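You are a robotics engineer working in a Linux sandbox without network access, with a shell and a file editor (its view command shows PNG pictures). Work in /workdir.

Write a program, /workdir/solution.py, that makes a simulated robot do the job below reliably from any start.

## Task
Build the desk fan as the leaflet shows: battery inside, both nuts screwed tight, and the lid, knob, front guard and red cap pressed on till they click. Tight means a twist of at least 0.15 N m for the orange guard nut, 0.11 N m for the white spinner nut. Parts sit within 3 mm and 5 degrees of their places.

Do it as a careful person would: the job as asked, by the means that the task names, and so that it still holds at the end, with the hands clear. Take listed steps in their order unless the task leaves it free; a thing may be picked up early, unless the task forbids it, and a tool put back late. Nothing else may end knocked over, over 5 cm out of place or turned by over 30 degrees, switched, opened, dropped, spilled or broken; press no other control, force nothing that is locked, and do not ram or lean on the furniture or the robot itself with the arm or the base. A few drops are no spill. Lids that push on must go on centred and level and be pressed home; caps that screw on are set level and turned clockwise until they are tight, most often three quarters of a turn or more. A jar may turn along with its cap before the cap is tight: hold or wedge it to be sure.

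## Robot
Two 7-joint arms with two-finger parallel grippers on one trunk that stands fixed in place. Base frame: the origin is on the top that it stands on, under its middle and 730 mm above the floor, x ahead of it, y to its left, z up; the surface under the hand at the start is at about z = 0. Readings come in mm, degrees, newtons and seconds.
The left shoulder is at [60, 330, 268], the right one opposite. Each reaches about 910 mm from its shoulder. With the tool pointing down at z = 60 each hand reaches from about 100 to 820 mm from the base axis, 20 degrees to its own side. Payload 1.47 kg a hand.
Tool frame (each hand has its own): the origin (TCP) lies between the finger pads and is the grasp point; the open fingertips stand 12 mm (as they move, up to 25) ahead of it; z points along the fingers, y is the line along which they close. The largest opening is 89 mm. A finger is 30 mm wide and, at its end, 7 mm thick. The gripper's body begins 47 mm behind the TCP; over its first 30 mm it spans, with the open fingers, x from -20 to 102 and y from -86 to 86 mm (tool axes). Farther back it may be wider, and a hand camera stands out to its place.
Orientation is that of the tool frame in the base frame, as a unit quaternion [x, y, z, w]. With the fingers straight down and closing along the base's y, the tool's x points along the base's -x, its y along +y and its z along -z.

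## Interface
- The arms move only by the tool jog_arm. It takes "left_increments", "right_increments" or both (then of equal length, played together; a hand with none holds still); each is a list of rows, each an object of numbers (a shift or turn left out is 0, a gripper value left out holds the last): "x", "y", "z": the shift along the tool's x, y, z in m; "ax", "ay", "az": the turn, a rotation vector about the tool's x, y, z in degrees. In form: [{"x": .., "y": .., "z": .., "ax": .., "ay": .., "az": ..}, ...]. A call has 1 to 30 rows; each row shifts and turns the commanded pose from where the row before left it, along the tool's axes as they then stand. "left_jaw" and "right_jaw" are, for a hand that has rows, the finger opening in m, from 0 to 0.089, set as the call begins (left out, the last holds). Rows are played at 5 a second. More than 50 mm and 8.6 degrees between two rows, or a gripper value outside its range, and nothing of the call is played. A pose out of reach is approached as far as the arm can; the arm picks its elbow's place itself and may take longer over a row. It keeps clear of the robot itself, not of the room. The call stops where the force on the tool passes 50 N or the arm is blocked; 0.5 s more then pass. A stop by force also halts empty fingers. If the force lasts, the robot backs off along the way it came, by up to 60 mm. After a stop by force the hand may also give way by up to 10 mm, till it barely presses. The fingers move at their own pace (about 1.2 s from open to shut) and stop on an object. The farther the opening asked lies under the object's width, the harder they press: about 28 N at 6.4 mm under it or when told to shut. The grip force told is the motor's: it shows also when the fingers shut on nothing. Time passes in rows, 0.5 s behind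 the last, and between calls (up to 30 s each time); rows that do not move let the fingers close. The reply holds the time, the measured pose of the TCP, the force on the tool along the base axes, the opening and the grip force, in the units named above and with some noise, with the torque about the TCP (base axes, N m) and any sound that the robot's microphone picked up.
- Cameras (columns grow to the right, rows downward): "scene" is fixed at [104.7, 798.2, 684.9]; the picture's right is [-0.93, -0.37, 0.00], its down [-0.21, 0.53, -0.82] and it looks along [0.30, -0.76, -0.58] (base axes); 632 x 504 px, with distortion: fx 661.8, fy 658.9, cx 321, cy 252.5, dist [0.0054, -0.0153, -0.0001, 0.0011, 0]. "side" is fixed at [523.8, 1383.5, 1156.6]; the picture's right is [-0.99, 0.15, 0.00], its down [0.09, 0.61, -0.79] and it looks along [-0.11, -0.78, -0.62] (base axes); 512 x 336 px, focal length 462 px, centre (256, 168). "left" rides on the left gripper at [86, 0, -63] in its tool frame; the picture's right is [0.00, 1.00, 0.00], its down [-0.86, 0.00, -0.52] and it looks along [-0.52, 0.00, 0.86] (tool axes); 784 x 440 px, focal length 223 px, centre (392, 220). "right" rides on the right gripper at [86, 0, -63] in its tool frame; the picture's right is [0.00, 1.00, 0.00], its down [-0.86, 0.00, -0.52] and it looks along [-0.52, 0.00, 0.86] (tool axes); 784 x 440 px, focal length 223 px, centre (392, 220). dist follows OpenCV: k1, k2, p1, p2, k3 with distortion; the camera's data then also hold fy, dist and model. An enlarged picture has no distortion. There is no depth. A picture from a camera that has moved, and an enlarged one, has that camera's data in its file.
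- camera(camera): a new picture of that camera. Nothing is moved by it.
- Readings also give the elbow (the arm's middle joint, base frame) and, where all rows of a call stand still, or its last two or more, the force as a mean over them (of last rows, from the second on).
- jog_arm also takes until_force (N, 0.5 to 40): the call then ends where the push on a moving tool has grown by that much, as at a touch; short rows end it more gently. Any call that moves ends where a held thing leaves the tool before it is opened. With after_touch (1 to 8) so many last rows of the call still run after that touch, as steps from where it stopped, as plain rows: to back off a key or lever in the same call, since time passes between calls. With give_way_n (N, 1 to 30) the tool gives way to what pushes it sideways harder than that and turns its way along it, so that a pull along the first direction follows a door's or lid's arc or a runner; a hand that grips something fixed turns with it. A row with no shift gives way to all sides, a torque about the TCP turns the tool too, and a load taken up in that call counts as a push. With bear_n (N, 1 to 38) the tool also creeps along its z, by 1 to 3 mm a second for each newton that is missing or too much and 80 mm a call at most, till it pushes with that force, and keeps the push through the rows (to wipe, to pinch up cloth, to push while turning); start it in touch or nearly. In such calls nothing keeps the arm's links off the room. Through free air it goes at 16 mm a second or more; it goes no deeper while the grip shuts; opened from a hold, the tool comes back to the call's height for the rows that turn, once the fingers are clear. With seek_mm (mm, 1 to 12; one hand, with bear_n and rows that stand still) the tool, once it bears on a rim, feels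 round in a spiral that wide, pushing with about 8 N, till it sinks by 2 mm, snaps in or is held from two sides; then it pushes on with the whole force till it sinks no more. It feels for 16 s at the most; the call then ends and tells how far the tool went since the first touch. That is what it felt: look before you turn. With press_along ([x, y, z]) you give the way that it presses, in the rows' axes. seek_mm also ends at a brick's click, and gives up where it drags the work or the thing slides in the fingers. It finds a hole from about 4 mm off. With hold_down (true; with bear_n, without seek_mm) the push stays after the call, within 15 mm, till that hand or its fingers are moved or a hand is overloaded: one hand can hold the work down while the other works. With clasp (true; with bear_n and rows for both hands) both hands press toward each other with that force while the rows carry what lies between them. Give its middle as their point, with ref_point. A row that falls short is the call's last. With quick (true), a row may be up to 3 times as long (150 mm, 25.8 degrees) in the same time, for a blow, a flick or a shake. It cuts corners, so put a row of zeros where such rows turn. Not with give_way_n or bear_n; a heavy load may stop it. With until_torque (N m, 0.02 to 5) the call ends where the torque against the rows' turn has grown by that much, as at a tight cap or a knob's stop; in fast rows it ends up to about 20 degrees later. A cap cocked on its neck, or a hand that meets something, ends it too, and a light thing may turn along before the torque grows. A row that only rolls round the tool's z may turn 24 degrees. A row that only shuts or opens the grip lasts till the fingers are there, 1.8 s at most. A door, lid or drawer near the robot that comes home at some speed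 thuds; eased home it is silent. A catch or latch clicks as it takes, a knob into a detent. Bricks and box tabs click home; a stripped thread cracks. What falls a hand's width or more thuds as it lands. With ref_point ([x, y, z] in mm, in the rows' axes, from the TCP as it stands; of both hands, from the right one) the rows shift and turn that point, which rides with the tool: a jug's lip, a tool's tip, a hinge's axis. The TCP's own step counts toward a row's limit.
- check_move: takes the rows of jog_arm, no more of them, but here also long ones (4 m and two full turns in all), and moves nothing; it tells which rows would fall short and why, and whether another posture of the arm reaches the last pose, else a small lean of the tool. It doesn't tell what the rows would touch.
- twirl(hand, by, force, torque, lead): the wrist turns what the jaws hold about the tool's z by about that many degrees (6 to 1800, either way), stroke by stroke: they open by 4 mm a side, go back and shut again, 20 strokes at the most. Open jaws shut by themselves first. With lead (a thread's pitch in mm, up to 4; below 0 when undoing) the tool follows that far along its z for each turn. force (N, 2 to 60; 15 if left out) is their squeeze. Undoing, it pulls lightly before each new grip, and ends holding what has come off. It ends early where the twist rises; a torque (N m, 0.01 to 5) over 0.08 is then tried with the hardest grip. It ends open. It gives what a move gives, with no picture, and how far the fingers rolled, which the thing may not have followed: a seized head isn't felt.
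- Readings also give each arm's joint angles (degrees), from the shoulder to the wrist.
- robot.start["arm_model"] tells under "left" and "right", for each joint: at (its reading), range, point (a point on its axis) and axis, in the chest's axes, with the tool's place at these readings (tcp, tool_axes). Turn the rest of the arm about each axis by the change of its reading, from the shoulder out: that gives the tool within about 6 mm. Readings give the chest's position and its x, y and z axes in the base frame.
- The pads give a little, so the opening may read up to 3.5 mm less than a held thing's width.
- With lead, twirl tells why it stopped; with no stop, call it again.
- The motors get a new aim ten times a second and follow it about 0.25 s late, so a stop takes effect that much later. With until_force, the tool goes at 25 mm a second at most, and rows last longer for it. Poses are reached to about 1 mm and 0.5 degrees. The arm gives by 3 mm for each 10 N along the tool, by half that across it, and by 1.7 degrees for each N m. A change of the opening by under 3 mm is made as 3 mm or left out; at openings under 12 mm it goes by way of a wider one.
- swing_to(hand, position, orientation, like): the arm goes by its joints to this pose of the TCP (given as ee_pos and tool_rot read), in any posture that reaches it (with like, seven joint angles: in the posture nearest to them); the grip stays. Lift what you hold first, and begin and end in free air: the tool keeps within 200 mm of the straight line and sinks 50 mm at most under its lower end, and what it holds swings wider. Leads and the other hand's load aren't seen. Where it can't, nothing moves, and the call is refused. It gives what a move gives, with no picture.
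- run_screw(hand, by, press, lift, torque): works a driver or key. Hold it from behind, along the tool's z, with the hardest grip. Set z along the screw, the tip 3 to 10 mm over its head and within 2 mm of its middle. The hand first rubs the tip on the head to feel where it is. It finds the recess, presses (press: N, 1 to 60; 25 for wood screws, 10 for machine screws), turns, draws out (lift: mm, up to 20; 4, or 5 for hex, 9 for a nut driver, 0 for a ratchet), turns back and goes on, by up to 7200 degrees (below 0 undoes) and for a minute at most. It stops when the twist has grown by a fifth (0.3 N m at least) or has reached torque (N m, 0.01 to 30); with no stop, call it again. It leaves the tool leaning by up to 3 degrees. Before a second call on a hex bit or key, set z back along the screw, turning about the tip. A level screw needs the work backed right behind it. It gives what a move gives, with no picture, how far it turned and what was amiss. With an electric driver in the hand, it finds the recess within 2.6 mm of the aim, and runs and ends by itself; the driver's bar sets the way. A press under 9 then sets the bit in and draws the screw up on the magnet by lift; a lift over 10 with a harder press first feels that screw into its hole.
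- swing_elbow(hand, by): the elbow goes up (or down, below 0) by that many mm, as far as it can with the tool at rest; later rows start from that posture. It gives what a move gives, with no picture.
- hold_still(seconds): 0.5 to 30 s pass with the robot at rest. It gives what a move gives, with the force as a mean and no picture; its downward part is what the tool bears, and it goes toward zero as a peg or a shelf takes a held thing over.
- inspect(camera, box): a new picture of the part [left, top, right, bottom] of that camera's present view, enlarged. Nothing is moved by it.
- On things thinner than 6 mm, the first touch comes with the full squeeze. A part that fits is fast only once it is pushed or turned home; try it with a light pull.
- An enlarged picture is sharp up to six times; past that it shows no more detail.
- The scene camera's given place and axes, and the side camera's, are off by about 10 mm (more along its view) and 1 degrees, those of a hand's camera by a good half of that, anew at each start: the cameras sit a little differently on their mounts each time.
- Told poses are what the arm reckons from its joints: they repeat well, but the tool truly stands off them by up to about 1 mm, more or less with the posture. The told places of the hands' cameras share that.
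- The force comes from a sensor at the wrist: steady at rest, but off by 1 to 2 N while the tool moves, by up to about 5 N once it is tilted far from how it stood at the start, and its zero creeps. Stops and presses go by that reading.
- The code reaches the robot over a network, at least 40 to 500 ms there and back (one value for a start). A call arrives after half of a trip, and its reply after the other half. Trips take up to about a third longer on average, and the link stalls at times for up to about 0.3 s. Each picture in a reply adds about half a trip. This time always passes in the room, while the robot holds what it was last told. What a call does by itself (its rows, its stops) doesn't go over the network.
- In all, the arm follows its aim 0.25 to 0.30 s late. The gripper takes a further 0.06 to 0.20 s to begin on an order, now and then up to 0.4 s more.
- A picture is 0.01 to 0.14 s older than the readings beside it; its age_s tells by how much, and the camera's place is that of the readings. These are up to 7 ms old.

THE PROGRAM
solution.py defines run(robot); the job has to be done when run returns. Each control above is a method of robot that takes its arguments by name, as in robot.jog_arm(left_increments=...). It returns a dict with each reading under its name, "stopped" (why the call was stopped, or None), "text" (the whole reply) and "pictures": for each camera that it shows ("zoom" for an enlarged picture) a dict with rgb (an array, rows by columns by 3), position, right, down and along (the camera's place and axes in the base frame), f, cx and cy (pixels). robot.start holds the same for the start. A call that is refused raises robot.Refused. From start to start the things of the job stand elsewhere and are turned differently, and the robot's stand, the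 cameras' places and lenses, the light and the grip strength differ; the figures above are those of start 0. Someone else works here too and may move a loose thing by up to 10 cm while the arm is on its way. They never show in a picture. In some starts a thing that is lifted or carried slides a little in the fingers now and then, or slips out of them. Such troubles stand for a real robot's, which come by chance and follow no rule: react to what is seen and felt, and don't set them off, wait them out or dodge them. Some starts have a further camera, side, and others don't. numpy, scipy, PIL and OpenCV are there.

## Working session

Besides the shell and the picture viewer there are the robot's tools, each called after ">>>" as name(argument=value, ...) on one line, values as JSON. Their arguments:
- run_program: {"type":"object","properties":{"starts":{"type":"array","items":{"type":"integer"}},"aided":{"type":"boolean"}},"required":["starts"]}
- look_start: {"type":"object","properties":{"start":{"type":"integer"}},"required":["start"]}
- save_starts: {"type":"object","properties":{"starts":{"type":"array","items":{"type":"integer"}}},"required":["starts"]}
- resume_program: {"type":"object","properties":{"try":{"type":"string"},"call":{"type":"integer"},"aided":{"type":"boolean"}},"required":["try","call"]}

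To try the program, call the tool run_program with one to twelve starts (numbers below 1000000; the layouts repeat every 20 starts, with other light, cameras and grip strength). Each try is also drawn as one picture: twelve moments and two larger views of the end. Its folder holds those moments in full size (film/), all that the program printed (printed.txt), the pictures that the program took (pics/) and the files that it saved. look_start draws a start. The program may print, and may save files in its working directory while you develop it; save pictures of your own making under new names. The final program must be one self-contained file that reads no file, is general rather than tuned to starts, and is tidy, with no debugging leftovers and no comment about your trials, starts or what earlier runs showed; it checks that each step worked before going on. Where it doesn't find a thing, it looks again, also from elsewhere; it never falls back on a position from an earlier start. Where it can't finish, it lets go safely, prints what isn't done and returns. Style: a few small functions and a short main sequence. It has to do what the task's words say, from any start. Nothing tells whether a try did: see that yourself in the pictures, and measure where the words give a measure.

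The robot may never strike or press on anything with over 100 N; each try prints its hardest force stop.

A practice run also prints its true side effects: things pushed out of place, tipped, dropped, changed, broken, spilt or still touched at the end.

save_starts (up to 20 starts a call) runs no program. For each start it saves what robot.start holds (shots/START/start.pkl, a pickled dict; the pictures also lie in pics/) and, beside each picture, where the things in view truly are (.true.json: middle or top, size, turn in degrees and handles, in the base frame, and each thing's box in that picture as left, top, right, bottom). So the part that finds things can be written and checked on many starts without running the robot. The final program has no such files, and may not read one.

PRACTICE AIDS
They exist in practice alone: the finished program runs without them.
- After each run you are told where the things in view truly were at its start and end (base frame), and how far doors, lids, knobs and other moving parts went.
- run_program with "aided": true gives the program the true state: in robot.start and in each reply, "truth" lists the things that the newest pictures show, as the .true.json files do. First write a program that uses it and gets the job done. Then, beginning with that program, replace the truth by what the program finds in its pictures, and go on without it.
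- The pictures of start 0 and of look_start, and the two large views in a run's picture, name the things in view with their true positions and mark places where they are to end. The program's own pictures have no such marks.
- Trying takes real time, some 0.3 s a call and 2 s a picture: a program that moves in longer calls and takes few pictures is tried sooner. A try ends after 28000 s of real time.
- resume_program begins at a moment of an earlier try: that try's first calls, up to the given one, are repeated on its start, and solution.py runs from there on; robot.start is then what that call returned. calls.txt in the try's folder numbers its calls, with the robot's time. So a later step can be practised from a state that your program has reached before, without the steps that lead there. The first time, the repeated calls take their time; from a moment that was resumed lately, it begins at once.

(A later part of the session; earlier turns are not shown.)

```bash
cd /workdir && wc -l src/*.py && cat src/a_geom.py src/b_parts.py
```

```text
   80 src/a_geom.py
   63 src/b_parts.py
  133 src/c_vision.py
  174 src/d_hand.py
   50 src/e_exp.py
   15 src/e_exp2.py
  348 src/e_work.py
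   17 src/f_try.py
   84 src/z_debug.py
  964 total
from contextlib import suppress
from dataclasses import dataclass, replace

import cv2
import numpy as np
from scipy.optimize import least_squares
from scipy.spatial.transform import Rotation

TRAY_Z = 4.
inv = np.linalg.inv
norm = np.linalg.norm


# ---------------------------------------------------------------- geometry

def frame(xyz=(0, 0, 0), yaw=0., tilt=(0, 0)):
    T = np.eye(4)
    turn = Rotation.from_rotvec([*tilt, 0], degrees=True) * Rotation.from_euler('z', yaw, degrees=True)
    T[:3] = np.c_[turn.as_matrix(), xyz]
    return T


def apply(T, points):
    return np.asarray(points, float) @ T[:3, :3].T + T[:3, 3]


def yaw_of(T):
    return np.degrees(np.arctan2(T[1, 0] - T[0, 1], T[0, 0] + T[1, 1]))


def tilt_of(T):
    return np.degrees(np.arccos(np.clip(T[2, 2], -1, 1)))


def upright(T):
    return frame(T[:3, 3], yaw_of(T))


def wrap(angle, period=360.):
    return (angle + period / 2) % period - period / 2


# An edge is a row of samples: place, tangent, a normal that has to face the camera, and the radius of its rounding.
# It shows from 'all' sides, or as an outline on the 'far' side of a top, on the 'near' side of an underside or at a 'foot'.

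def edge(xy, along, z, seen, rounding):
    along, up = np.c_[along, np.zeros(len(xy))], np.tile([0., 0., 1.], (len(xy), 1))
    out = np.cross(along, up)
    normal = {'all': up, 'far': -out, 'near': out, 'foot': out - .15 * up}[seen]
    place = np.c_[xy, z * up[:, 2]] - rounding * (out + (up if seen == 'far' else -up))
    return np.stack([place, along, normal, np.full_like(up, rounding)], 1)


def ring(r, z, seen='all', rounding=0., at=(0, 0), n=60):
    a = np.arange(n) * 2 * np.pi / n
    return edge(at + r * np.c_[np.cos(a), np.sin(a)], np.c_[-np.sin(a), np.cos(a)], z, seen, rounding)


def rect(x, y, z, seen='all', rounding=0., at=(0, 0), n=20):
    corners = np.array([[-x, -y], [x, -y], [x, y], [-x, y]]) / 2 + at
    runs = np.roll(corners, -1, 0) - corners
    xy = (corners[:, None] + np.linspace(.12, .88, n)[:, None] * runs[:, None]).reshape(-1, 2)
    return edge(xy, np.repeat(runs / norm(runs, axis=1, keepdims=True), n, 0), z, seen, rounding)


def disc(r):
    return lambda x, y: np.hypot(x, y) < r


def band(inner, outer):
    return lambda x, y: abs(np.hypot(x, y) - (inner + outer) / 2) < (outer - inner) / 2


def slab(length, width, at=(0, 0)):
    return lambda x, y: (abs(x - at[0]) < length / 2) & (abs(y - at[1]) < width / 2)


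def vanes(x, y):
    r, a = np.hypot(x, y), np.radians(wrap(np.degrees(np.arctan2(y, x)), 120))
    return (r < 14) | (r * abs(np.sin(a)) < np.interp(r * np.cos(a), [12, 45, 62, 71, 72], [7, 22, 20, 9, -1]))


# ---------------------------------------------------------------- the kit
# Lengths are in mm. Each part has its origin in the middle of its underside.

@dataclass(frozen=True, eq=False)
class Part:
    name: str
    colour: str
    shape: object       # its plan
    level: float        # the height at which the plan is seen
    radius: float
    height: float
    edges: list
    period: int = 0     # the turn after which it looks the same, 0 if it is round
    bulk: list = ()     # further outlines that the hand has to keep clear of
    width: float = 0    # what the fingers span,
    tips: float = 0     # how high their tips stand,
    offset: float = 0   # how far from the middle,
    turn: float = 0     # how they are turned,
    slack: float = 8    # and how far they may open at the seat
    seat: tuple = (0, 0, 0, 0)  # x, y, z and turn on the base
    onto: object = None  # what it is aimed at
    entry: float = 0    # how far over the seat it may first touch,
    rest: float = 0     # how far over it it lies before it is pressed or screwed home,
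    lowest: float = -3  # and how low the hand goes in feeling for it
    clicks: bool = False
    torque: float = 0


BAY, PIN, SHAFT = (-61.6, 21.9), (-61.4, -52.), (67.7, 0.)
BODY = [rect(215.3, 156.1, 33.4, 'far', 1, n=40), rect(215, 155.9, 3.6, 'foot', n=40),
        ring(32.2, 105.6, 'far', 1.8, SHAFT), ring(7, 128, at=SHAFT, n=20)]

BASE = Part('base', 'pale', lambda x, y: slab(215, 156)(x, y) & ~slab(62, 68, BAY)(x, y), 33, 133, 162,
            BODY + [rect(66.1, 72, 31.3, 'near', at=BAY)], period=360, bulk=[ring(3, 162, at=SHAFT, n=4)])
SHUT_BASE = replace(BASE, shape=slab(215, 156),
                    edges=BODY + [rect(73.9, 79.3, 38.2, 'far', 1.4, BAY), rect(73.9, 79.3, 34.4, 'near', 1.4, BAY)])
BATTERY = Part('battery', 'green', slab(70, 37), 14, 40, 19,
               [rect(70.3, 37.2, 19, 'far', 4.6), rect(70.3, 37.2, 0, 'near', 4.6)], period=180,
               width=37, tips=12, slack=4, seat=(*BAY, 9.5, 90), onto=BASE, entry=25, rest=2.5, lowest=2.5)
SUNK_BATTERY = replace(BATTERY, edges=BATTERY.edges[:1])
ENDWISE_BATTERY = replace(BATTERY, width=70, tips=8, turn=90, slack=8)
LID = Part('lid', 'pale', slab(80, 74), 8, 55, 19,
           [rect(79.3, 73.9, 8.7, 'far', 1.4), rect(79.3, 73.9, 4.9, 'near', 1.4), rect(33.4, 11.8, 19, 'far', 1.8, n=8)], period=180,
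           width=12, tips=10.5, seat=(*BAY, 29.5, 90), onto=BASE, entry=5, rest=3, clicks=True)
KNOB = Part('knob', 'yellow', disc(14), 12, 14, 17, [ring(13.55, 17.4, 'far', 2.7), ring(13.55, 0, 'near')],
            width=27, tips=5, seat=(*PIN, 34.5, 0), onto=SHUT_BASE, entry=11, rest=2, clicks=True)
REAR_GUARD = Part('rear guard', 'pale', band(80, 87), 38, 87, 40,
                  [ring(86.2, 40, n=120), ring(82.2, 40, n=120), ring(32, 3), ring(14.3, 3)],
                  width=4, tips=31, offset=84, seat=(*SHAFT, 105.4, 0), onto=SHUT_BASE, entry=19)
GUARD_NUT = Part('guard nut', 'orange', band(14, 22), 12, 22, 14, [ring(22, 14.2), ring(14.2, 14.2), ring(22, .3, 'near')],
                 width=44, tips=4, seat=(*SHAFT, 108.2, 0), onto=REAR_GUARD, entry=16, rest=6, torque=.22)
BLADE = Part('blade', 'blue', vanes, 11, 72, 22, [ring(14, 22), ring(3.3, 22, n=24), ring(14, 0, 'near')], period=120,
             bulk=[ring(70, 18), ring(45, 20)], width=28, tips=15.5, seat=(*SHAFT, 128, -90), onto=GUARD_NUT, entry=34)
SPINNER = Part('spinner nut', 'pale', disc(12), 17, 13, 21, [ring(13.1, 18.5, 'far', 2.7), ring(13.1, .5, 'near')],
               width=26, tips=4, seat=(*SHAFT, 150, 0), onto=BLADE, entry=12, rest=6, torque=.16)
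FRONT_GUARD = Part('front guard', 'blue', band(82, 90), 10, 90, 57,
                   [ring(22, 57), ring(8.45, 57, n=30), ring(90, 12, n=120), ring(82.4, 12, n=120)], bulk=[ring(80, 40), ring(52, 52)],
                   width=44, tips=47.5, seat=(*SHAFT, 138, 0), onto=REAR_GUARD, entry=8, rest=2, clicks=True)
CAP = Part('red cap', 'red', disc(19), 13, 19, 18, [ring(19, 16.6, 'far', 2.1), ring(19.1, 7.1, 'near')],
           width=38, tips=9, seat=(*SHAFT, 188, 0), onto=FRONT_GUARD, entry=7, rest=2, clicks=True)
PARTS = [BATTERY, LID, KNOB, REAR_GUARD, GUARD_NUT, BLADE, SPINNER, FRONT_GUARD, CAP]
```

```bash
cd /workdir && cat src/c_vision.py
```

```text
# ---------------------------------------------------------------- seeing

HUES = {'red': (2, 11, .5), 'orange': (21, 7, .5), 'yellow': (47, 8, .6), 'green': (137, 30, .33), 'blue': (216, 14, .35)}


class View:
    """A picture together with the pose of the camera that took it."""

    def __init__(self, picture, camera):
        self.camera, self.f = camera, picture['f']
        self.centre = np.array([picture['cx'], picture['cy']]) - .5
        self.rgb = cv2.GaussianBlur(picture['rgb'].astype(np.float32), (0, 0), 1.)
        self.size = np.array(self.rgb.shape[1::-1])
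        self.hidden = np.zeros(self.rgb.shape[:2], np.uint8)

    def project(self, points, nudge=np.eye(4)):
        """Pixels of the points, and how many pixels a millimetre spans there."""
        q = apply(inv(self.camera @ nudge), points)
        scale = self.f / np.maximum(q[..., 2], 1)
        return q[..., :2] * scale[..., None] + self.centre, scale

    def hide(self, points):
        """Edges are not looked for where a thing with these corners stands."""
        cv2.fillConvexPoly(self.hidden, cv2.convexHull(np.clip(self.project(points)[0], -9999, 9999).astype(np.int32)), 1)

    def sample(self, uv):
        return cv2.remap(self.rgb, uv.astype(np.float32), None, cv2.INTER_LINEAR)


def hsv(rgb):
    return cv2.split(cv2.cvtColor(rgb / 255, cv2.COLOR_RGB2HSV))


def tint(rgb, colour):
    """The saturation of those pixels that have a colour's hue."""
    (hue, saturation, value), (middle, spread, _) = hsv(rgb), HUES[colour]
    return saturation * (abs(wrap(hue - middle)) < spread) * (value > .1)


def colour_map(rgb, colour):
    """How well each pixel fits a colour, from 0 to 1; 'pale' is any grey brighter than the tray."""
    if colour in HUES:
        return (tint(rgb, colour) > HUES[colour][2]).astype(np.float32)
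    _, saturation, value = hsv(rgb)
    grey = (saturation < .3) & (value > .06)
    tray = np.percentile(value[grey], 15) if grey.any() else 1
    return (grey * np.clip((value / tray - 1.4) / .6, 0, 1)).astype(np.float32)


def spot(view, part, middle, half, z=TRAY_Z, count=3):
    """Rough poses of a part that stands at height z, found by its shape in a top view; the best first."""
    step, margin = (3., 30.) if part.radius > 100 else (2., 12.)
    k = int((part.radius + margin) / step)
    xs, ys = (m + np.arange(-int(h / step) - k, int(h / step) + k + 1) * step for m, h in zip(middle, np.broadcast_to(half, 2)))
    x, y = np.meshgrid(xs, ys)
    seen = colour_map(view.sample(view.project(np.dstack([x, y, x * 0 + z + part.level]))[0]), part.colour)
    grid = np.dstack([*np.meshgrid(*[np.arange(-k, k + 1) * step] * 2), np.zeros((2 * k + 1,) * 2)])
    yaws, scores = np.arange(0, part.period or 1, 4), []
    for yaw in yaws:
        inside = part.shape(*apply(frame(yaw=-yaw), grid).transpose(2, 0, 1)[:2])
        away = cv2.distanceTransform((~inside).astype(np.uint8), cv2.DIST_L2, 3) * step
        around = (away > 2) & (away < margin)
        scores.append(cv2.filter2D(seen, -1, inside / inside.sum() - around / around.sum())[k:-k, k:-k])
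    best, turn, x, y = np.max(scores, 0), np.argmax(scores, 0), x[k:-k, k:-k], y[k:-k, k:-k]
    found = []
    while len(found) < count and best.max() > .35:
        i = np.unravel_index(best.argmax(), best.shape)
        found.append(frame([x[i], y[i], z], yaws[turn[i]]))
        best[np.hypot(x - x[i], y - y[i]) < part.radius] = 0
    return found


def trace(view, part, pose, reach, nudge):
    """Search across each visible edge sample for the picture's edge: samples, pixels, normals, found."""
    points, tangents, normals, rounding = np.concatenate(part.edges).transpose(1, 0, 2)
    to_camera = (inv(pose) @ view.camera @ nudge)[:3, 3] - points
    bulge = np.cross(tangents, to_camera)
    points = points + rounding * bulge / norm(bulge, axis=1, keepdims=True)
    uv, scale = view.project(apply(pose, points), nudge)
    shown = ((to_camera * normals).sum(1) > 0) & (abs(uv - view.size / 2) < view.size / 2 - 5).all(1)
    shown[shown] = view.hidden[tuple(uv[shown].astype(int).T[::-1])] == 0
    points, uv = points[shown], uv[shown]
    if len(points) < 8:
        return points[:0], uv[:0], uv[:0], np.zeros(0, bool)
    along = view.project(apply(pose, points + .1 * tangents[shown]), nudge)[0] - uv
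    along /= norm(along, axis=1, keepdims=True)
    across = along[:, ::-1] * [1, -1]
    span = np.clip(reach * np.median(scale[shown]), 2.5, 100)
    s = np.arange(-np.ceil(span) - 4, np.ceil(span) + 4.1, .5)
    profile = sum(view.sample((uv + k * along)[:, None] + s[:, None] * across[:, None]) for k in (-3, -1.5, 0, 1.5, 3)) / 5
    slope, s = norm(profile[:, 8:-6] - profile[:, 6:-8], axis=2), s[8:-8]
    before, here, after = slope[:, :-2], slope[:, 1:-1], slope[:, 2:]
    merit = (here >= before) * (here >= after) * (here > 2.5) * np.sqrt(here) * np.exp(-(s / span) ** 2)
    if part.colour in HUES:
        own = tint(profile, part.colour)
        merit *= .25 + abs(own[:, 16:] - own[:, :-16])
    at = np.arange(len(uv)), merit.argmax(1)
    offset = s[at[1]] + .25 * (before - after)[at] / np.minimum((before + after - 2 * here)[at], -1e-6)
    return points, uv + offset[:, None] * across, across, merit[at] > 0


def fit(views, part, pose, slack, reach=4., axes=None, camera_slack=(0,) * 6):
    """Adjust a pose, and if asked the camera's mount, till the part's edges lie on those in the pictures.

    The slacks tell how far x, y, z (mm) and the turns about them (degrees) may be off, in the part's or the given axes.
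    Returns the pose, the share of the edges that matched, and the mount's correction.
    """
    slack = np.r_[slack[:5], part.period and slack[5], camera_slack].astype(float)
    free, change, axes = slack > 0, np.zeros(12), pose if axes is None else axes
    within = inv(axes) @ pose

    def poses(x):
        change[free] = x
        return axes @ frame(change[:3], change[5], change[3:5]) @ within, frame(change[6:9], change[11], change[9:11])

    def misses(x):
        moved, nudge = poses(x)
        out = []
        for view, (points, target, across, found) in zip(views, traces):
            uv, scale = view.project(apply(moved, points[found]), nudge)
            out.append(((uv - target[found]) * across[found]).sum(1) / scale)
        return np.concatenate(out)

    x = change[free]
    for span in np.geomspace(reach, .7, 3 + int(np.sqrt(3 * reach))):
        moved, nudge = poses(x)
        traces = [trace(view, part, moved, span, nudge) for view in views]
        soft = max(span / 4, .2)
        x = least_squares(lambda x: np.r_[misses(x), x / slack[free] * soft], x, loss='cauchy', f_scale=soft, max_nfev=8).x
    matched = (abs(misses(x)) < .5).sum() / max(sum(len(t[0]) for t in traces), 30)
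    return poses(x)[0], matched, poses(x)[1]
```

```bash
cd /workdir && cat src/d_hand.py
```

```text
# ---------------------------------------------------------------- moving

FINGERS_DOWN = np.diag([-1., 1., -1., 1.])
SHOULDER = np.array([60., 330.])
TRAVEL_Z = 270.
STILL = [{'z': 0.}]


class Setback(Exception):
    """A step went wrong; it may be tried again."""


def tool(xyz, yaw):
    """Fingers down; at yaw 0 they close along y and the camera is on the robot's side."""
    return frame(xyz, yaw) @ FINGERS_DOWN


def raised(pose, by):
    return frame((0, 0, by)) @ pose


def backed(pose, by):
    return pose @ frame((0, 0, -by))


def fingertip(opening):
    """How far the fingertips stand ahead of the TCP: they swing on 55 mm links."""
    return np.sqrt(55 ** 2 - (opening / 2 - 9) ** 2) - 30


def clearance(pose, opening, points):
    """How far the points stay from a hand that comes to a pose along its z."""
    tips, half = fingertip(opening), opening / 2
    # Fingertips, fingers, links, body, the box on its back, and the camera: x from, x to, half width, z of the front.
    boxes = np.array([(-16, 16, half + 7, tips), (-16, 16, half + 14, tips - 8), (-14, 14, half + 25, -12),
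                      (-8, 8, 58 + opening / 3, -30), (-38, 38, 52, -44), (-56, 0, 17, -76), (0, 110, 15, -60)])
    x, y, z = apply(inv(pose), points).T[:, :, None]
    outside = np.array([np.maximum(boxes[:, 0] - x, x - boxes[:, 1]), abs(y) - boxes[:, 2], 4 * (z - boxes[:, 3])])
    return (norm(np.maximum(outside, 0), axis=0) + np.minimum(outside.max(0), 0)).min()


def camera_of(picture):
    return np.r_[np.c_[picture['right'], picture['down'], picture['along'], picture['position']], [[0, 0, 0, 1]]]


class Hand:
    def __init__(self, robot, side):
        self.robot, self.side, self.sign = robot, side, 1 if side == 'left' else -1
        self.shoulder, self.clicks = SHOULDER * (1, self.sign), 0
        self.read(robot.start)
        self.lens = robot.start['pictures'][side]
        self.mount = self.told_mount = inv(self.pose) @ camera_of(self.lens)

    def call(self, control, **arguments):
        try:
            reply = getattr(self.robot, control)(**arguments)
        except self.robot.Refused as why:
            raise Setback(f'{control} was refused: {why}')
        self.clicks += 'snap' in reply['text'].partition('heard:')[2]
        return reply

    def read(self, reply):
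        self.pose = frame(reply[self.side + '_ee_pos'])
        self.pose[:3, :3] = Rotation.from_quat(reply[self.side + '_tool_rot']).as_matrix()
        self.width = reply[self.side + '_grip_width']
        self.force = np.array(reply[self.side + '_wrist_force'])
        self.joints = reply[self.side + '_joint angles']
        return reply

    @property
    def xyz(self):
        return self.pose[:3, 3].copy()

    def heading(self, pose):
        return np.degrees(np.arctan2(*(pose[:2, 3] - self.shoulder)[::-1]))

    def wrist(self, pose):
        """How far the wrist is turned from the middle of its range, which ends with the camera facing the shoulder."""
        return wrap(yaw_of(pose @ FINGERS_DOWN) - self.heading(pose) - 180)

    def strain(self, pose):
        """How awkward a pose is: the wrist near the end of its range, the arm folded tight, the tool leaning."""
        wrist, reach = abs(self.wrist(pose)), norm(backed(pose, 247)[:2, 3] - self.shoulder)
        return max(wrist - 110, 0) / 2 + wrist / 100 + max(215 - reach, 0) / 2 + tilt_of(pose @ FINGERS_DOWN) / 3

    def jog(self, rows, jaw=None, **options):
        if jaw is not None:
            options[self.side + '_jaw'] = float(np.clip(jaw, 0, 89)) / 1000
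        return self.read(self.call('jog_arm', **{self.side + '_increments': rows}, **options))

    def move(self, goal, step=45., jaw=None, settle=2, **options):
        """Go straight to a pose, turning the way round that the wrist allows. True if a touch ended it."""
        joint = self.sign * self.joints[6]
        wrist = joint + wrap(self.wrist(self.pose) - joint)
        turn = self.wrist(goal) - wrist + self.heading(goal) - self.heading(self.pose)
        lean = Rotation.from_matrix((frame(yaw=-turn) @ goal @ inv(self.pose))[:3, :3]).as_rotvec(degrees=True)
        shift = goal[:3, 3] - self.xyz
        n = int(np.ceil(max(norm(shift) / step, (abs(turn) + norm(lean)) / 8.3, 1)))
        share = np.cumsum(np.r_[0, .4, np.ones(n - 1), .4, .2]) / n
        start = Rotation.from_matrix(self.pose[:3, :3])
        path = [Rotation.from_euler('z', turn * s, degrees=True) * Rotation.from_rotvec(lean * s, degrees=True) * start for s in share]
        steps = [(*a.inv().apply(shift * s / 1000), *(a.inv() * b).as_rotvec(degrees=True))
                 for a, b, s in zip(path, path[1:], np.diff(share))]
        rows = [dict(zip(('x', 'y', 'z', 'ax', 'ay', 'az'), map(float, s))) for s in steps] + STILL * settle
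        for first in range(0, len(rows), 30):
            stopped = self.jog(rows[first:first + 30], jaw, **options)['stopped']
            if stopped and 'as much as was asked' in stopped:
                return True
            if stopped:
                raise Setback(stopped)
        if norm(goal[:3, 3] - self.xyz) > 15 and settle:
            raise Setback('the hand fell short of its goal')

    def feel(self, goal):
        """Go slowly, and stop at a touch."""
        return self.move(goal, step=3, until_force=4.5)

    def align(self, goal, point=(0, 0, 0)):
        """The joints move in small jerks: try again till a point that rides with the tool stands right."""
        for _ in range(5):
            if self.move(goal, step=5, until_force=6) or norm((apply(self.pose, point) - apply(goal, point))[:2]) < .35:
                break

    def rise(self):
        if self.xyz[2] < TRAVEL_Z - 5:
            self.move(backed(self.pose, TRAVEL_Z - self.xyz[2]), settle=0)

    def travel(self, goal, jaw=None):
        """Go up, across and down."""
        self.rise()
        if goal[2, 3] < TRAVEL_Z - 5:
            self.move(backed(goal, TRAVEL_Z - goal[2, 3]), jaw=jaw, settle=0)
        self.move(goal, jaw=jaw)

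    def park(self):
        self.travel(tool((320, 420 * self.sign, 290), -90 * self.sign))

    def grip(self, opening):
        self.jog(STILL * 8, opening)

    def holds(self, part):
        return -3.5 < self.width - part.width < 2.5

    def press(self):
        """Push on in small steps till something clicks, then take the steps back."""
        clicks, unloaded = self.clicks, self.force[2]
        for steps in range(1, 25):
            if self.jog([{'z': .0005}] * 3 + STILL * 2)['stopped']:
                return
            if self.clicks > clicks or self.force[2] - unloaded > 46:
                break
        self.jog([{'z': -.0005 * steps}] * 3 + STILL * 2)

    def look(self, part=None, pose=None, margin=10.):
        """A picture of the hand's camera, enlarged round a part if one is given."""
        size = np.array(self.lens['rgb'].shape[1::-1])
        box = np.r_[0, 0, size]
        if part:
            q = apply(inv(self.pose @ self.mount) @ pose, np.concatenate(part.edges)[:, 0])
            scale = self.lens['f'] / np.maximum(q[:, 2:], 1)
            uv = q[:, :2] * scale + [self.lens['cx'], self.lens['cy']]
            low, high = np.clip((uv - margin * scale).min(0), 0, size), np.clip((uv + margin * scale).max(0), 0, size)
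            half = max(((high - low) / size).max(), 1 / 6) * size / 2
            middle = np.clip((low + high) / 2, half, size - half)
            box = np.r_[middle - half, middle + half]
        picture = self.call('inspect', camera=self.side, box=[int(round(b)) for b in box])['pictures']['zoom']
        self.pose[:3, :3] = (camera_of(picture) @ inv(self.told_mount))[:3, :3]
        view = View(picture, self.pose @ self.mount)
        for side in (1, -1):
            view.hide(apply(self.pose, [(x, side * (self.width / 2 + y), z) for x in (-16, 16) for y in (-1, 13)
                                        for z in (-40, fingertip(self.width) + 1)]))
        return view
```

```bash
cd /workdir && cat src/e_work.py
```

```text
# ---------------------------------------------------------------- the work

# The ways in which a part may have moved, the likelier first: as it lies, and in the tool's axes as it is held.
LYING = FLAT, LEVEL, FREE = [(6, 6, 0, 0, 0, 6), (6, 6, 6, 0, 0, 6), (6, 6, 6, 8, 8, 6)]
HELD = [(0, 3, 0, 0, 0, 3), (0, 3, 6, 0, 0, 3), LEVEL, FREE]
LOOKOUTS = [(0, 0, 0), (0, 200, 0), (15, 200, 180), (15, 0, 180), (0, -120, 0), (15, -120, 180)]


class Unfinished(Exception):
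    """The job cannot go on."""


def around(radius, n):
    return [frame((radius * np.cos(a), radius * np.sin(a), 0)) for a in np.arange(n) * 4 * np.pi / n]


def best_fit(view, part, guesses, slack, reach=4.):
    return max((fit([view], part, guess, slack, reach)[:2] for guess in guesses), key=lambda found: found[1], default=(None, 0))


def glimpse_base(view, middle, half):
    """The base as a camera sees it whose place is only roughly known."""
    guesses = [guess for z in (-12, TRAY_Z, 20) for guess in spot(view, BASE, middle, half, z, count=1)]
    pose, matched = best_fit(view, BASE, guesses, (5, 5, 15, 0, 0, 3), 8)
    return pose if matched > .4 else None


class Bench:
    """The two hands, and what is known of the fan and its parts."""

    def __init__(self, robot):
        self.hands = [Hand(robot, 'left'), Hand(robot, 'right')]
        self.hand, self.held = self.hands[1], None
        self.base, self.places, self.homes, self.fitted = frame((330, 0, TRAY_Z)), {}, {}, []

    def use(self, hand):
        if hand is not self.hand:
            self.hand.park()
        self.hand = hand

    def seat(self, part):
        return self.base @ frame(part.seat[:3], part.seat[3])

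    def seated(self, part, above):
        pose = self.places[part.name]
        error = (pose - self.seat(part))[:3, 3]
        log('seat', error, tilt_of(pose))
        return norm(error[:2]) < 4 and -4 < error[2] + part.radius * np.radians(tilt_of(pose)) < above + 3

    # Finding things

    def lookouts(self):
        for x, y, yaw in LOOKOUTS:
            self.hand.travel(tool(self.base[:3, 3] + (x, y * self.hand.sign, 285), yaw))
            yield self.hand.look()

    def calibrate(self, base):
        """See the base from all sides, from far and near, to learn how the camera truly sits on the hand."""
        hand, views, rough = self.hand, [], []
        for x, y, z, yaw in ((-15, 70, 270, 0), (-15, -70, 270, 0), (-60, 0, 160, 90), (15, -70, 270, 180), (15, 70, 270, 180), (-60, 0, 160, 270)):
            hand.travel(tool((base[0, 3] + x, base[1, 3] + y * hand.sign, z), yaw * hand.sign))
            views.append(hand.look(BASE, base, 35))
            if z == TRAVEL_Z:
                rough.append((glimpse_base(views[-1], base[:2, 3], 45), views[-1].camera[:3, :3]))
                if rough[-1][0] is None:
                    return False
        base = np.mean([seen for seen, _ in rough], 0)
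        base = frame([*base[:2, 3], TRAY_Z], yaw_of(base))
        shift = frame(np.mean([(base - seen)[:3, 3] @ axes for seen, axes in rough], 0))
        for view in views:
            view.camera = view.camera @ shift
        base, matched, nudge = fit(views, BASE, base, FLAT, camera_slack=(5, 5, 5, 1, 1, 1))
        log('calibrated', ps(base), matched, ps(shift @ nudge))
        if matched > .6:
            self.base, hand.mount = base, hand.mount @ shift @ nudge
        return matched > .6

    def survey(self):
        for hand in self.hands:
            self.use(hand)
            glimpses = (glimpse_base(view, (350, 0), (130, 400)) for view in self.lookouts())
            if not any(self.calibrate(base) for base in glimpses if base is not None):
                raise Unfinished('the base was not found')
        for part in PARTS:
            self.homes[part.name] = self.find(part)

    def measure(self, part, guess, held=False):
        """A part's pose, by the least change to the guess that explains a new picture."""
        if part is BATTERY and norm((guess - self.seat(part))[:3, 3]) < 12:
            part = SUNK_BATTERY
        view, fits = self.hand.look(part, guess), []
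        for reach in (4, 10):
            fits += [(rank, *fit([view], part, guess, slack, reach, self.hand.pose if held else None))
                     for rank, slack in enumerate(HELD if held else LYING)]
            best = max(found[2] for found in fits)
            if best > .8:
                break
        _, pose, matched, _ = min(fits, key=lambda found: (found[2] < best - .15, found[0], -found[2]))
        note(view, part, guess, pose, [f[1:] for f in fits])
        if best < .65:
            raise Setback(f'the {part.name} is not where it was expected')
        self.places[part.name] = pose
        return pose

    def confirm(self, part, guess):
        """Tell a part's height by a second picture from further aside."""
        first = self.hand.look(part, guess)
        self.hand.move(frame((0, np.copysign(60, guess[1, 3] - self.hand.xyz[1]), 0)) @ self.hand.pose)
        pose, matched, _ = fit([first, self.hand.look(part, guess, 25)], part, guess, FREE, 10)
        log('confirm', ps(pose), matched)
        if matched < .65:
            raise Setback(f'this is not the {part.name}')
        return pose

    def find(self, part):
        """Look for a part on the tray, and then on top of the fan."""
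        for view in self.lookouts():
            for z in (TRAY_Z, 40, 105, 150, 190):
                for guess in spot(view, part, self.base[:2, 3], (200, 480) if z < 50 else 170, z):
                    with suppress(Setback):
                        pose = self.measure(part, guess)
                        if pose[2, 3] != TRAY_Z:
                            self.places[part.name] = pose = self.confirm(part, pose)
                        return pose
        raise Unfinished(f'the {part.name} was not found')

    def sight(self, anchor):
        """Correct the fan's place by one of its parts."""
        seat = self.seat(anchor)
        view = self.hand.look(anchor, seat, 18)
        pose, matched = best_fit(view, anchor, [shift @ seat for shift in around(0, 1) + around(7, 7)], FLAT)
        note(view, anchor, seat, pose, [(pose, matched, 0)])
        if matched < .45:
            for guess in spot(self.hand.look(), anchor, seat[:2, 3], 130, seat[2, 3], count=1):
                pose, matched = best_fit(self.hand.look(anchor, guess), anchor, [guess, guess @ frame(yaw=180)], FLAT)
                log('resight', ps(pose), matched)
        if matched < .45:
            raise Setback(f'the {anchor.name} is not where it was expected')
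        self.base = pose if anchor.name == 'base' else frame((pose - seat)[:3, 3]) @ self.base

    # Picking up and putting down

    def obstacles(self, but):
        things = [(part, self.seat(part) if part is BASE or part in self.fitted else self.places[part.name])
                  for part in [BASE] + PARTS if part.name != but.name]
        leaflet = apply(self.base, [(215, y, 100) for y in range(-500, 600, 10)])
        pillars = [ring(65, 200, at=hand.shoulder)[:, 0] for hand in self.hands]
        return np.concatenate([leaflet] + pillars + [apply(pose, np.concatenate([*part.edges, *part.bulk])[:, 0]) for part, pose in things])

    def merit(self, part, pose, obstacles):
        room = clearance(pose, part.width + 14, obstacles)
        return 3 * min(room, 3) + min(room, 15) + min(room, 40) / 10 - self.hand.strain(pose)

    def best_grasp(self, part, leans=(0, -8, 8, -15, 15, -24, 24)):
        """The pose of the tool in the part's frame that leaves the most room, there and at the seat."""
        obstacles, place, grasps = self.obstacles(part), self.places[part.name], []
        for lean in leans:
            tips = part.tips + max(15 * np.sin(np.radians(abs(lean))) - 1.5, 0)
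            for yaw in range(0, 360, part.period or 15):
                for side in {part.offset, -part.offset}:
                    grasp = frame(yaw=yaw + part.turn) @ tool((0, side, tips), 0) @ frame(tilt=(0, lean))
                    grasps.append(backed(grasp, fingertip(part.width)))
        seats = [self.seat(part) @ frame(yaw=yaw) for yaw in range(0, 360, part.period or 90)]
        return max(grasps, key=lambda grasp: self.merit(part, place @ grasp, obstacles)
                   + max(self.merit(part, seat @ grasp, obstacles) for seat in seats) / (2 if part.period else 5))

    def reach_for(self, part, grasp):
        """Bring the open fingers round a part, checking its place on the way."""
        hand, planned = self.hand, self.places[part.name]
        place = self.measure(part, planned)
        if norm((place - planned)[:3, 3]) > 8:
            raise Setback(f'the {part.name} has moved')
        hand.align(backed(place @ grasp, part.height - part.tips + 8))
        if hand.feel(place @ grasp):
            raise Setback(f'the fingers met something beside the {part.name}')
        if norm((self.measure(part, place) - place)[:3, 3]) > 3:
            raise Setback(f'the {part.name} has moved')

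    def pick(self, part):
        hand, grasp = self.hand, self.best_grasp(part)
        log('grasp', ps(self.places[part.name] @ grasp @ FINGERS_DOWN), 'room', clearance(self.places[part.name] @ grasp, part.width + 14, self.obstacles(part)))
        hand.travel(backed(self.places[part.name] @ grasp, 45), jaw=part.width + 14)
        self.reach_for(part, grasp)
        place = self.places[part.name]
        if place[2, 3] < TRAY_Z + 3:
            self.homes[part.name] = upright(place)
        hand.grip(part.width - 9)
        if not hand.holds(part):
            raise Setback(f'the fingers did not close on the {part.name}')
        if hand.move(backed(hand.pose, 30), step=5, until_force=4.5):
            hand.feel(place @ grasp)
            raise Setback(f'the {part.name} is caught')
        self.held = inv(backed(hand.pose, -30)) @ place
        self.check_hold(part)

    def check_hold(self, part):
        if not self.hand.holds(part):
            raise Setback(f'the {part.name} slipped out of the fingers')
        pose = self.measure(part, self.hand.pose @ self.held, held=True)
        self.held = inv(self.hand.pose) @ pose

    def let_go(self, part):
        hand = self.hand
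        if self.held is not None:
            self.places[part.name], self.held = hand.pose @ self.held, None
        hand.grip(max(hand.width, part.width + part.slack))
        if hand.xyz[2] < TRAVEL_Z - 25:
            hand.move(backed(hand.pose, 25), step=10, settle=0)
            hand.move(backed(hand.pose, 20), jaw=part.width + 14)

    def put_down(self, part):
        """Set what the hand may still hold on the part's place on the tray, and draw back."""
        if self.held is not None and self.hand.width > 2 and abs(self.hand.width - part.width) < 8:
            home = self.homes[part.name] @ inv(self.held)
            self.hand.travel(raised(home, 25))
            self.hand.feel(raised(home, -4))
        self.let_go(part)

    def make_room(self):
        """If the fingers cannot get at the battery's sides, take it by its ends and set it aside."""
        obstacles, place = self.obstacles(BATTERY), self.places[BATTERY.name]
        grasp = self.best_grasp(BATTERY)
        room = lambda pose: clearance(pose @ grasp, BATTERY.width + 14, obstacles)
        if room(place) < 1 and not self.seated(BATTERY, 20):
            self.pick(ENDWISE_BATTERY)
            spots = [shift @ frame((*place[:2, 3], TRAY_Z), yaw_of(place)) for radius in (20, 35, 50) for shift in around(radius, 15)]
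            self.homes[BATTERY.name] = max(spots, key=lambda pose: min(room(pose), 10, clearance(pose @ inv(self.held), 84, obstacles)))
            self.put_down(ENDWISE_BATTERY)

    # Fitting

    def set_on(self, part):
        """Lower the held part onto its seat; where it lands on a rim, lift it a little and try close by."""
        hand, obstacles = self.hand, self.obstacles(part)
        turn = max((frame(yaw=yaw) for yaw in range(0, 360, part.period or 15)),
                   key=lambda turn: self.merit(part, self.seat(part) @ turn @ inv(self.held), obstacles))
        goal = lambda above: raised(self.seat(part) @ turn @ inv(self.held), above)
        hand.travel(goal(TRAVEL_Z - goal(0)[2, 3]))
        self.check_hold(part)
        self.sight(part.onto)
        hand.move(goal(part.entry + 12))
        self.check_hold(part)
        above = part.entry
        for shift in around(0, 1) + around(.9, 5) + around(1.9, 7):
            hand.align(shift @ goal(above + 3), self.held[:3, 3])
            hand.feel(shift @ goal(part.lowest))
            self.check_hold(part)
            if self.seated(part, part.rest):
                return
            pose = self.places[part.name]
            above = min(pose[2, 3] + part.radius * np.radians(tilt_of(pose)) - self.seat(part)[2, 3], part.entry + 2)
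            hand.move(raised(hand.pose, above + 3 - (pose - self.seat(part))[2, 3]), step=5)
        raise Setback(f'the {part.name} did not go onto its seat')

    def press(self, part):
        """Press on the part's top with shut fingers."""
        hand = self.hand
        top = apply(self.places[part.name], (0, 0, part.height + fingertip(0)))
        obstacles = self.obstacles(part)
        top = max((tool(top, yaw) for yaw in range(0, 360, 15)), key=lambda pose: self.merit(part, pose, obstacles))
        hand.grip(0)
        (hand.move if norm((top - hand.pose)[:2, 3]) < 40 else hand.travel)(raised(top, 25))
        hand.align(raised(top, 8))
        hand.feel(raised(top, -6))
        hand.press()
        hand.move(raised(top, 30), jaw=part.width + 14)

    def tighten(self, part):
        hand, grasp = self.hand, self.best_grasp(part, leans=[0])
        above = raised(self.places[part.name] @ grasp, 45)
        (hand.move if norm((above - hand.pose)[:2, 3]) < 40 else hand.travel)(above, jaw=part.width + 14)
        self.reach_for(part, grasp)
        for _ in range(4):
            stopped = hand.read(hand.call('twirl', hand=hand.side, by=1080, lead=1., torque=part.torque))['stopped']
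            if stopped:
                break
        hand.move(raised(hand.pose, 45))
        self.measure(part, self.seat(part))
        if 'the torque asked for' not in (stopped or '') or not self.seated(part, 0):
            raise Setback(f'the {part.name} did not come tight')

    def place(self, part):
        if self.hand.sign * (self.places[part.name] - self.base)[1, 3] < -100:
            self.use(self.hands[self.hand is self.hands[0]])
        if part is BATTERY:
            self.make_room()
        self.pick(part)
        self.set_on(part)
        self.let_go(part)
        self.measure(part, upright(self.places[part.name]))
        if not self.seated(part, part.rest):
            raise Setback(f'the {part.name} does not sit right')

    def build(self, part):
        heard = lambda: sum(hand.clicks for hand in self.hands)
        before = heard()
        clicked = lambda: part.clicks and heard() > before
        for attempt in range(6):
            try:
                if attempt:
                    self.recover(part)
                if not self.seated(part, part.rest):
                    self.place(part)
                if part.torque:
                    self.tighten(part)
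                if part.clicks and not clicked():
                    self.press(part)
                if clicked() or not part.clicks:
                    return
            except Setback as why:
                log('SETBACK', why)
                if clicked():
                    self.held = None
                    return self.let_go(part)
                checkpoint(self)
        self.put_down(part)
        raise Unfinished(f'the {part.name} could not be fitted')

    def recover(self, part):
        self.put_down(part)
        try:
            self.measure(part, self.places[part.name])
        except Setback:
            self.find(part)
        if norm((self.places[part.name] - self.seat(part))[:2, 3]) < 20:
            self.hand.rise()
            self.sight(BASE if part in (BATTERY, LID) else SHUT_BASE)


def run(robot):
    bench = resume(robot)
    try:
        if not bench:
            bench = Bench(robot)
            bench.survey()
            checkpoint(bench)
        for part in PARTS:
            if part not in bench.fitted:
                log('=====', part.name)
                bench.build(part)
                bench.fitted.append(part)
                checkpoint(bench)
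    except (Unfinished, Setback) as why:
        print(f'Not done: {", ".join(part.name for part in PARTS if part not in bench.fitted)}, because {why}.')
    with suppress(Setback):
        bench.hand.park()
```

```bash
cd /workdir && cat src/z_debug.py build.sh lg.sh dev.py
```

```text
# ================================================================ DEBUG (not in the final build)
import pickle, time as _time
np.set_printoptions(precision=2, suppress=True, linewidth=220)
_LOG = open('log.txt', 'w')
_N = {'call': 0, 'pic': 0, 'clock': 0}
def log(*a):
    print(f"[{_N['call']:3d} {_N['clock']:5.0f}s]", *a, file=_LOG, flush=True)
def ps(T):
    r = Rotation.from_matrix((T @ inv(frame(yaw=yaw_of(T))))[:3, :3]).as_rotvec(degrees=True)
    return f"{T[:3, 3]} yaw {yaw_of(T):.1f} tilt {r[:2]}"
class _Robot:
    def __init__(s, r): s._r = r; s.start = r.start; s.Refused = r.Refused
    def __getattr__(s, name):
        f = getattr(s._r, name)
        def call(**k):
            _N['call'] += 1
            try: rep = f(**k)
            except s._r.Refused as e:
                log('REFUSED', name, e); raise
            if 'clock' in rep:
                _N['clock'] = rep['clock']
                side = k.get('hand') or ('left' if 'left_increments' in k else 'right')
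                std = ('clock', 'left_', 'right_', 'chest', 'left joints', 'right joints')
                extra = [l for l in rep['text'].split('\n') if not l.startswith(std) and l != rep['stopped']]
                opts = {a: (round(b, 4) if isinstance(b, float) else b) for a, b in k.items() if 'increments' not in a}
                T = np.eye(4); T[:3, :3] = Rotation.from_quat(rep[side + '_tool_rot']).as_matrix()
                log(name[:5], side[0], opts or '', '->', rep[side + '_ee_pos'], f"y{yaw_of(T @ FINGERS_DOWN):.1f} t{tilt_of(T @ FINGERS_DOWN):.1f} j {[round(rep[side + '_joint angles'][i]) for i in (1, 3, 6)]} el {[round(e) for e in rep[side + '_elbow']]}", 'w', rep[side + '_grip_width'], rep[side + '_grip_force'],
                    'F', rep[side + '_wrist_force'], 'M', rep[side + '_torque'], (rep['stopped'] or '').replace('the force on the tool changed by as much as was asked', 'TOUCH').split('; the commanded')[0], extra or '')
            if rep.get('truth'): _N['truth'] = rep['truth']
            return rep
        return call
_NOTES = []
def note(v, part, guess, pose, fits):
    im = np.ascontiguousarray(v.rgb[:, :, ::-1].astype(np.uint8))
    pts, target, across, found = trace(v, part, pose, .7, np.eye(4))
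    if len(pts):
        uv, sc = v.project(apply(pose, pts))
        ok = found & (abs(((uv - target) * across).sum(1) / sc) < .5)
        for (u, w), o in zip(uv, ok): cv2.circle(im, (int(u * 8), int(w * 8)), 12, (0, 255, 0) if o else (255, 0, 255), -1, cv2.LINE_AA, 3)
    name = part.name
    cv2.imwrite(f"c{_N['call']:03d}_{name.replace(' ', '')}.jpg", im, [cv2.IMWRITE_JPEG_QUALITY, 80])
    key = {'red cap': 'red centre', 'base': 'fan base', 'battery': 'battery pack', 'lid': 'battery lid'}.get(name, name)
    tr = [(t['centre'], t['yaw'], t['tilt']) for t in _N.get('truth', []) if key in t['name']]
    qs = ' '.join(f"{'*' * (f[0] is pose)}{f[1]:.2f}"for f in fits)
    log("   fit", name, ps(pose), 'q', qs, 'moved', pose[:3, 3] - guess[:3, 3], *(['T', *tr[0]] if tr else []))
    _NOTES.append(dict(call=_N['call'], part=name, shut=part is SHUT_BASE, guess=guess, pose=pose, fits=[f[:2] for f in fits], truth=tr[0] if tr else None))
    pickle.dump(_NOTES, open('notes.pkl', 'wb'))
_look = Hand.look
_CAMS = {}
def _look2(self, *a, **k):
    v = _look(self, *a, **k)
    _CAMS[_N['call']] = (self.side, v.camera, self.pose.copy(), self.width)
    pickle.dump(_CAMS, open('cams.pkl', 'wb'))
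    return v
Hand.look = _look2
_run = run
def run(robot):
    t = _time.time()
    try: _run(_Robot(robot))
    finally: log('END real', round(_time.time() - t))

def checkpoint(b):
    st = dict(base=b.base, places=b.places, homes=b.homes, fitted=[p.name for p in b.fitted],
              active=b.hands.index(b.hand), held=b.held,
              hands=[(h.told_mount, h.mount, {k: (v if k != 'rgb' else v.shape) for k, v in h.lens.items() if k in ('rgb', 'f', 'cx', 'cy')}) for h in b.hands], call=_N['call'])
    pickle.dump(st, open(f"state_{_N['call']}.pkl", 'wb'))
    log('CHECKPOINT', _N['call'])
_STATE = None
def resume(robot):
    if not _STATE: return None
    import base64
    st = pickle.loads(base64.b64decode(_STATE))
    _N['call'] = st['call']
    b = Bench.__new__(Bench); b.hands = []
    rep = robot._r.hold_still(seconds=.5); _N['call'] += 1
    for side, (told, mount, lens) in zip(('left', 'right'), st['hands']):
        h = Hand.__new__(Hand); h.robot, h.side, h.sign, h.clicks = robot, side, 1 if side == 'left' else -1, 0
        h.shoulder = SHOULDER * (1, h.sign); h.read(rep); h.told_mount, h.mount, h.lens = told, mount, dict(lens, rgb=np.zeros(lens['rgb'], np.uint8)); b.hands.append(h)
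    b.base, b.hand, b.held = st['base'], b.hands[st['active']], st.get('held')
    b.places, b.homes = st['places'], st['homes']
    b.fitted = [p for p in PARTS if p.name in st.get('fitted', [])]
    return b
#!/bin/bash
# build.sh main [nodebug | state.pkl]
cd /workdir/src
cat a_geom.py b_parts.py c_vision.py d_hand.py $1 > ../solution.py
if [ "$2" != nodebug ]; then cat z_debug.py >> ../solution.py; fi
if [ -f "/workdir/$2" ]; then echo "_STATE = '$(base64 -w0 /workdir/$2)'" >> ../solution.py; fi
python3 -m py_compile ../solution.py; wc -l ../solution.py
#!/bin/bash
# lg.sh run [from-call] : the log without plain moves
d=$(ls -d /workdir/runs/$1* | head -1)
grep -v "jog_a .  -> .*F \[.\{0,22\}\] M \[[^]]*\]  $" $d/log.txt | awk -v n=${2:-0} -v m=${3:-9999} '{c=substr($0,2,3)+0; if (c>=n && c<=m) print}' | sed -e "s/jog_a //; s/left_jaw/jaw/; s/right_jaw/jaw/; s/stopped in row/row/; s/ (left hand)//; s/ (right hand)//; s/'//g; s/  */ /g" | cut -c1-${4:-330}
import glob,json,pickle,sys,os
import numpy as np,cv2
src=''.join(open('/workdir/src/'+f).read() for f in ('a_geom.py','b_parts.py','c_vision.py','d_hand.py'))
import sys,types
exec(src,globals())
np.set_printoptions(precision=2, suppress=True, linewidth=200)
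def rundir(r): return sorted(glob.glob(f'/workdir/runs/{r}*'))[0]
class load:
    """views by call number, read on demand"""
    def __init__(s,r):
        d=rundir(r); cams=pickle.load(open(d+'/cams.pkl','rb')); fs=sorted(glob.glob(d+'/pics/*_zoom.png'),key=lambda f:int(os.path.basename(f).split('_')[0]))
        fs=fs[len(fs)-len(cams):]
        s.d={c:(v,f) for (c,v),f in zip(sorted(cams.items()),fs)}
    def keys(s): return list(s.d)
    def __getitem__(s,c):
        (side,cam,pose,w),f=s.d[c]
        j=json.load(open(f[:-4]+'.json'))
        pic=dict(rgb=cv2.imread(f)[:,:,::-1],f=j['f'],cx=j['cx'],cy=j['cy'])
        v=View(pic,cam); v.side,v.tool,v.width,v.file,v.pic=side,pose,w,f,pic
        return v
def ps(T):
    r = Rotation.from_matrix((T @ inv(frame(yaw=yaw_of(T))))[:3, :3]).as_rotvec(degrees=True)
    return f"{T[:3, 3]} yaw {yaw_of(T):.1f} tilt {r[:2]}"
def recal(V):
    """give the early views the calibrated mount"""
    last={v.side:inv(v.tool)@v.camera for v in V.values()}
    for v in V.values(): v.camera=v.tool@last[v.side]
    return V
def masked(v):
    import copy
    v=copy.copy(v); v.hidden=v.hidden*0
    for side in (1,-1):
        v.hide(apply(v.tool,[(x, side * (v.width / 2 + y), z) for x in (-16, 16) for y in (-1, 13) for z in (-40, fingertip(v.width) + 1)]))
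    return v
import re
def fits(r,name):
    out=[]
    for l in open(rundir(r)+'/log.txt'):
        m=re.match(r'\[ *(\d+) +\d+s\] +fit f(\d+) '+name+r' \[(.*?)\] yaw (\S+) tilt \[(.*?)\] q (\S+) moved \[(.*?)\](?: T \[(.*?)\] (\S+))?',l)
        if m: out.append(dict(call=int(m[1]),f=int(m[2]),pose=frame(np.array(m[3].split(),float),float(m[4]),np.array(m[5].split(),float)),q=float(m[6]),moved=np.array(m[7].split(),float),T=m[8] and np.array(m[8].split(','),float),Ty=m[9] and float(m[9])))
    return out
def overlay(v,part,pose):
    im=np.ascontiguousarray(v.rgb[:,:,::-1].astype(np.uint8))
    pts,target,across,found=trace(v,part,pose,.7,np.eye(4))
    if len(pts):
        uv,sc=v.project(apply(pose,pts))
        ok=found&(abs(((uv-target)*across).sum(1)/sc)<.5)
        for (u,w),o in zip(uv,ok): cv2.circle(im,(int(u*8),int(w*8)),12,(0,255,0) if o else (255,0,255),-1,cv2.LINE_AA,3)
    return im
exec(open('/workdir/mont.py').read())
def notes(r): return pickle.load(open(rundir(r)+'/notes.pkl','rb'))
def lines(r): return open(rundir(r)+'/log.txt').read().split('\n')
def gaps(r):
    out=[];cur=None
    for l in lines(r):
        if '=====' in l: cur=l.split('===== ')[1]
        m=re.match(r'\[ *(\d+) +\d+s\] gap (\S+)',l)
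        if m: out.append((cur,int(m[1]),float(m[2])))
    return out
```

```bash
cd /workdir && ./build.sh e_work.py && ls runs | tail -20 && df -h /workdir | tail -1
```

```text
882 ../solution.py
018_start0
019_start0
020_start1
020_start2
020_start3
021_start2
021_start4
021_start5
022_start20
022_start21
022_start22
022_start23
022_start24
022_start25
022_start26
022_start27
022_start28
022_start29
022_start30
022_start31
/dev/vda        252G  2.7G   79G   4% /
```

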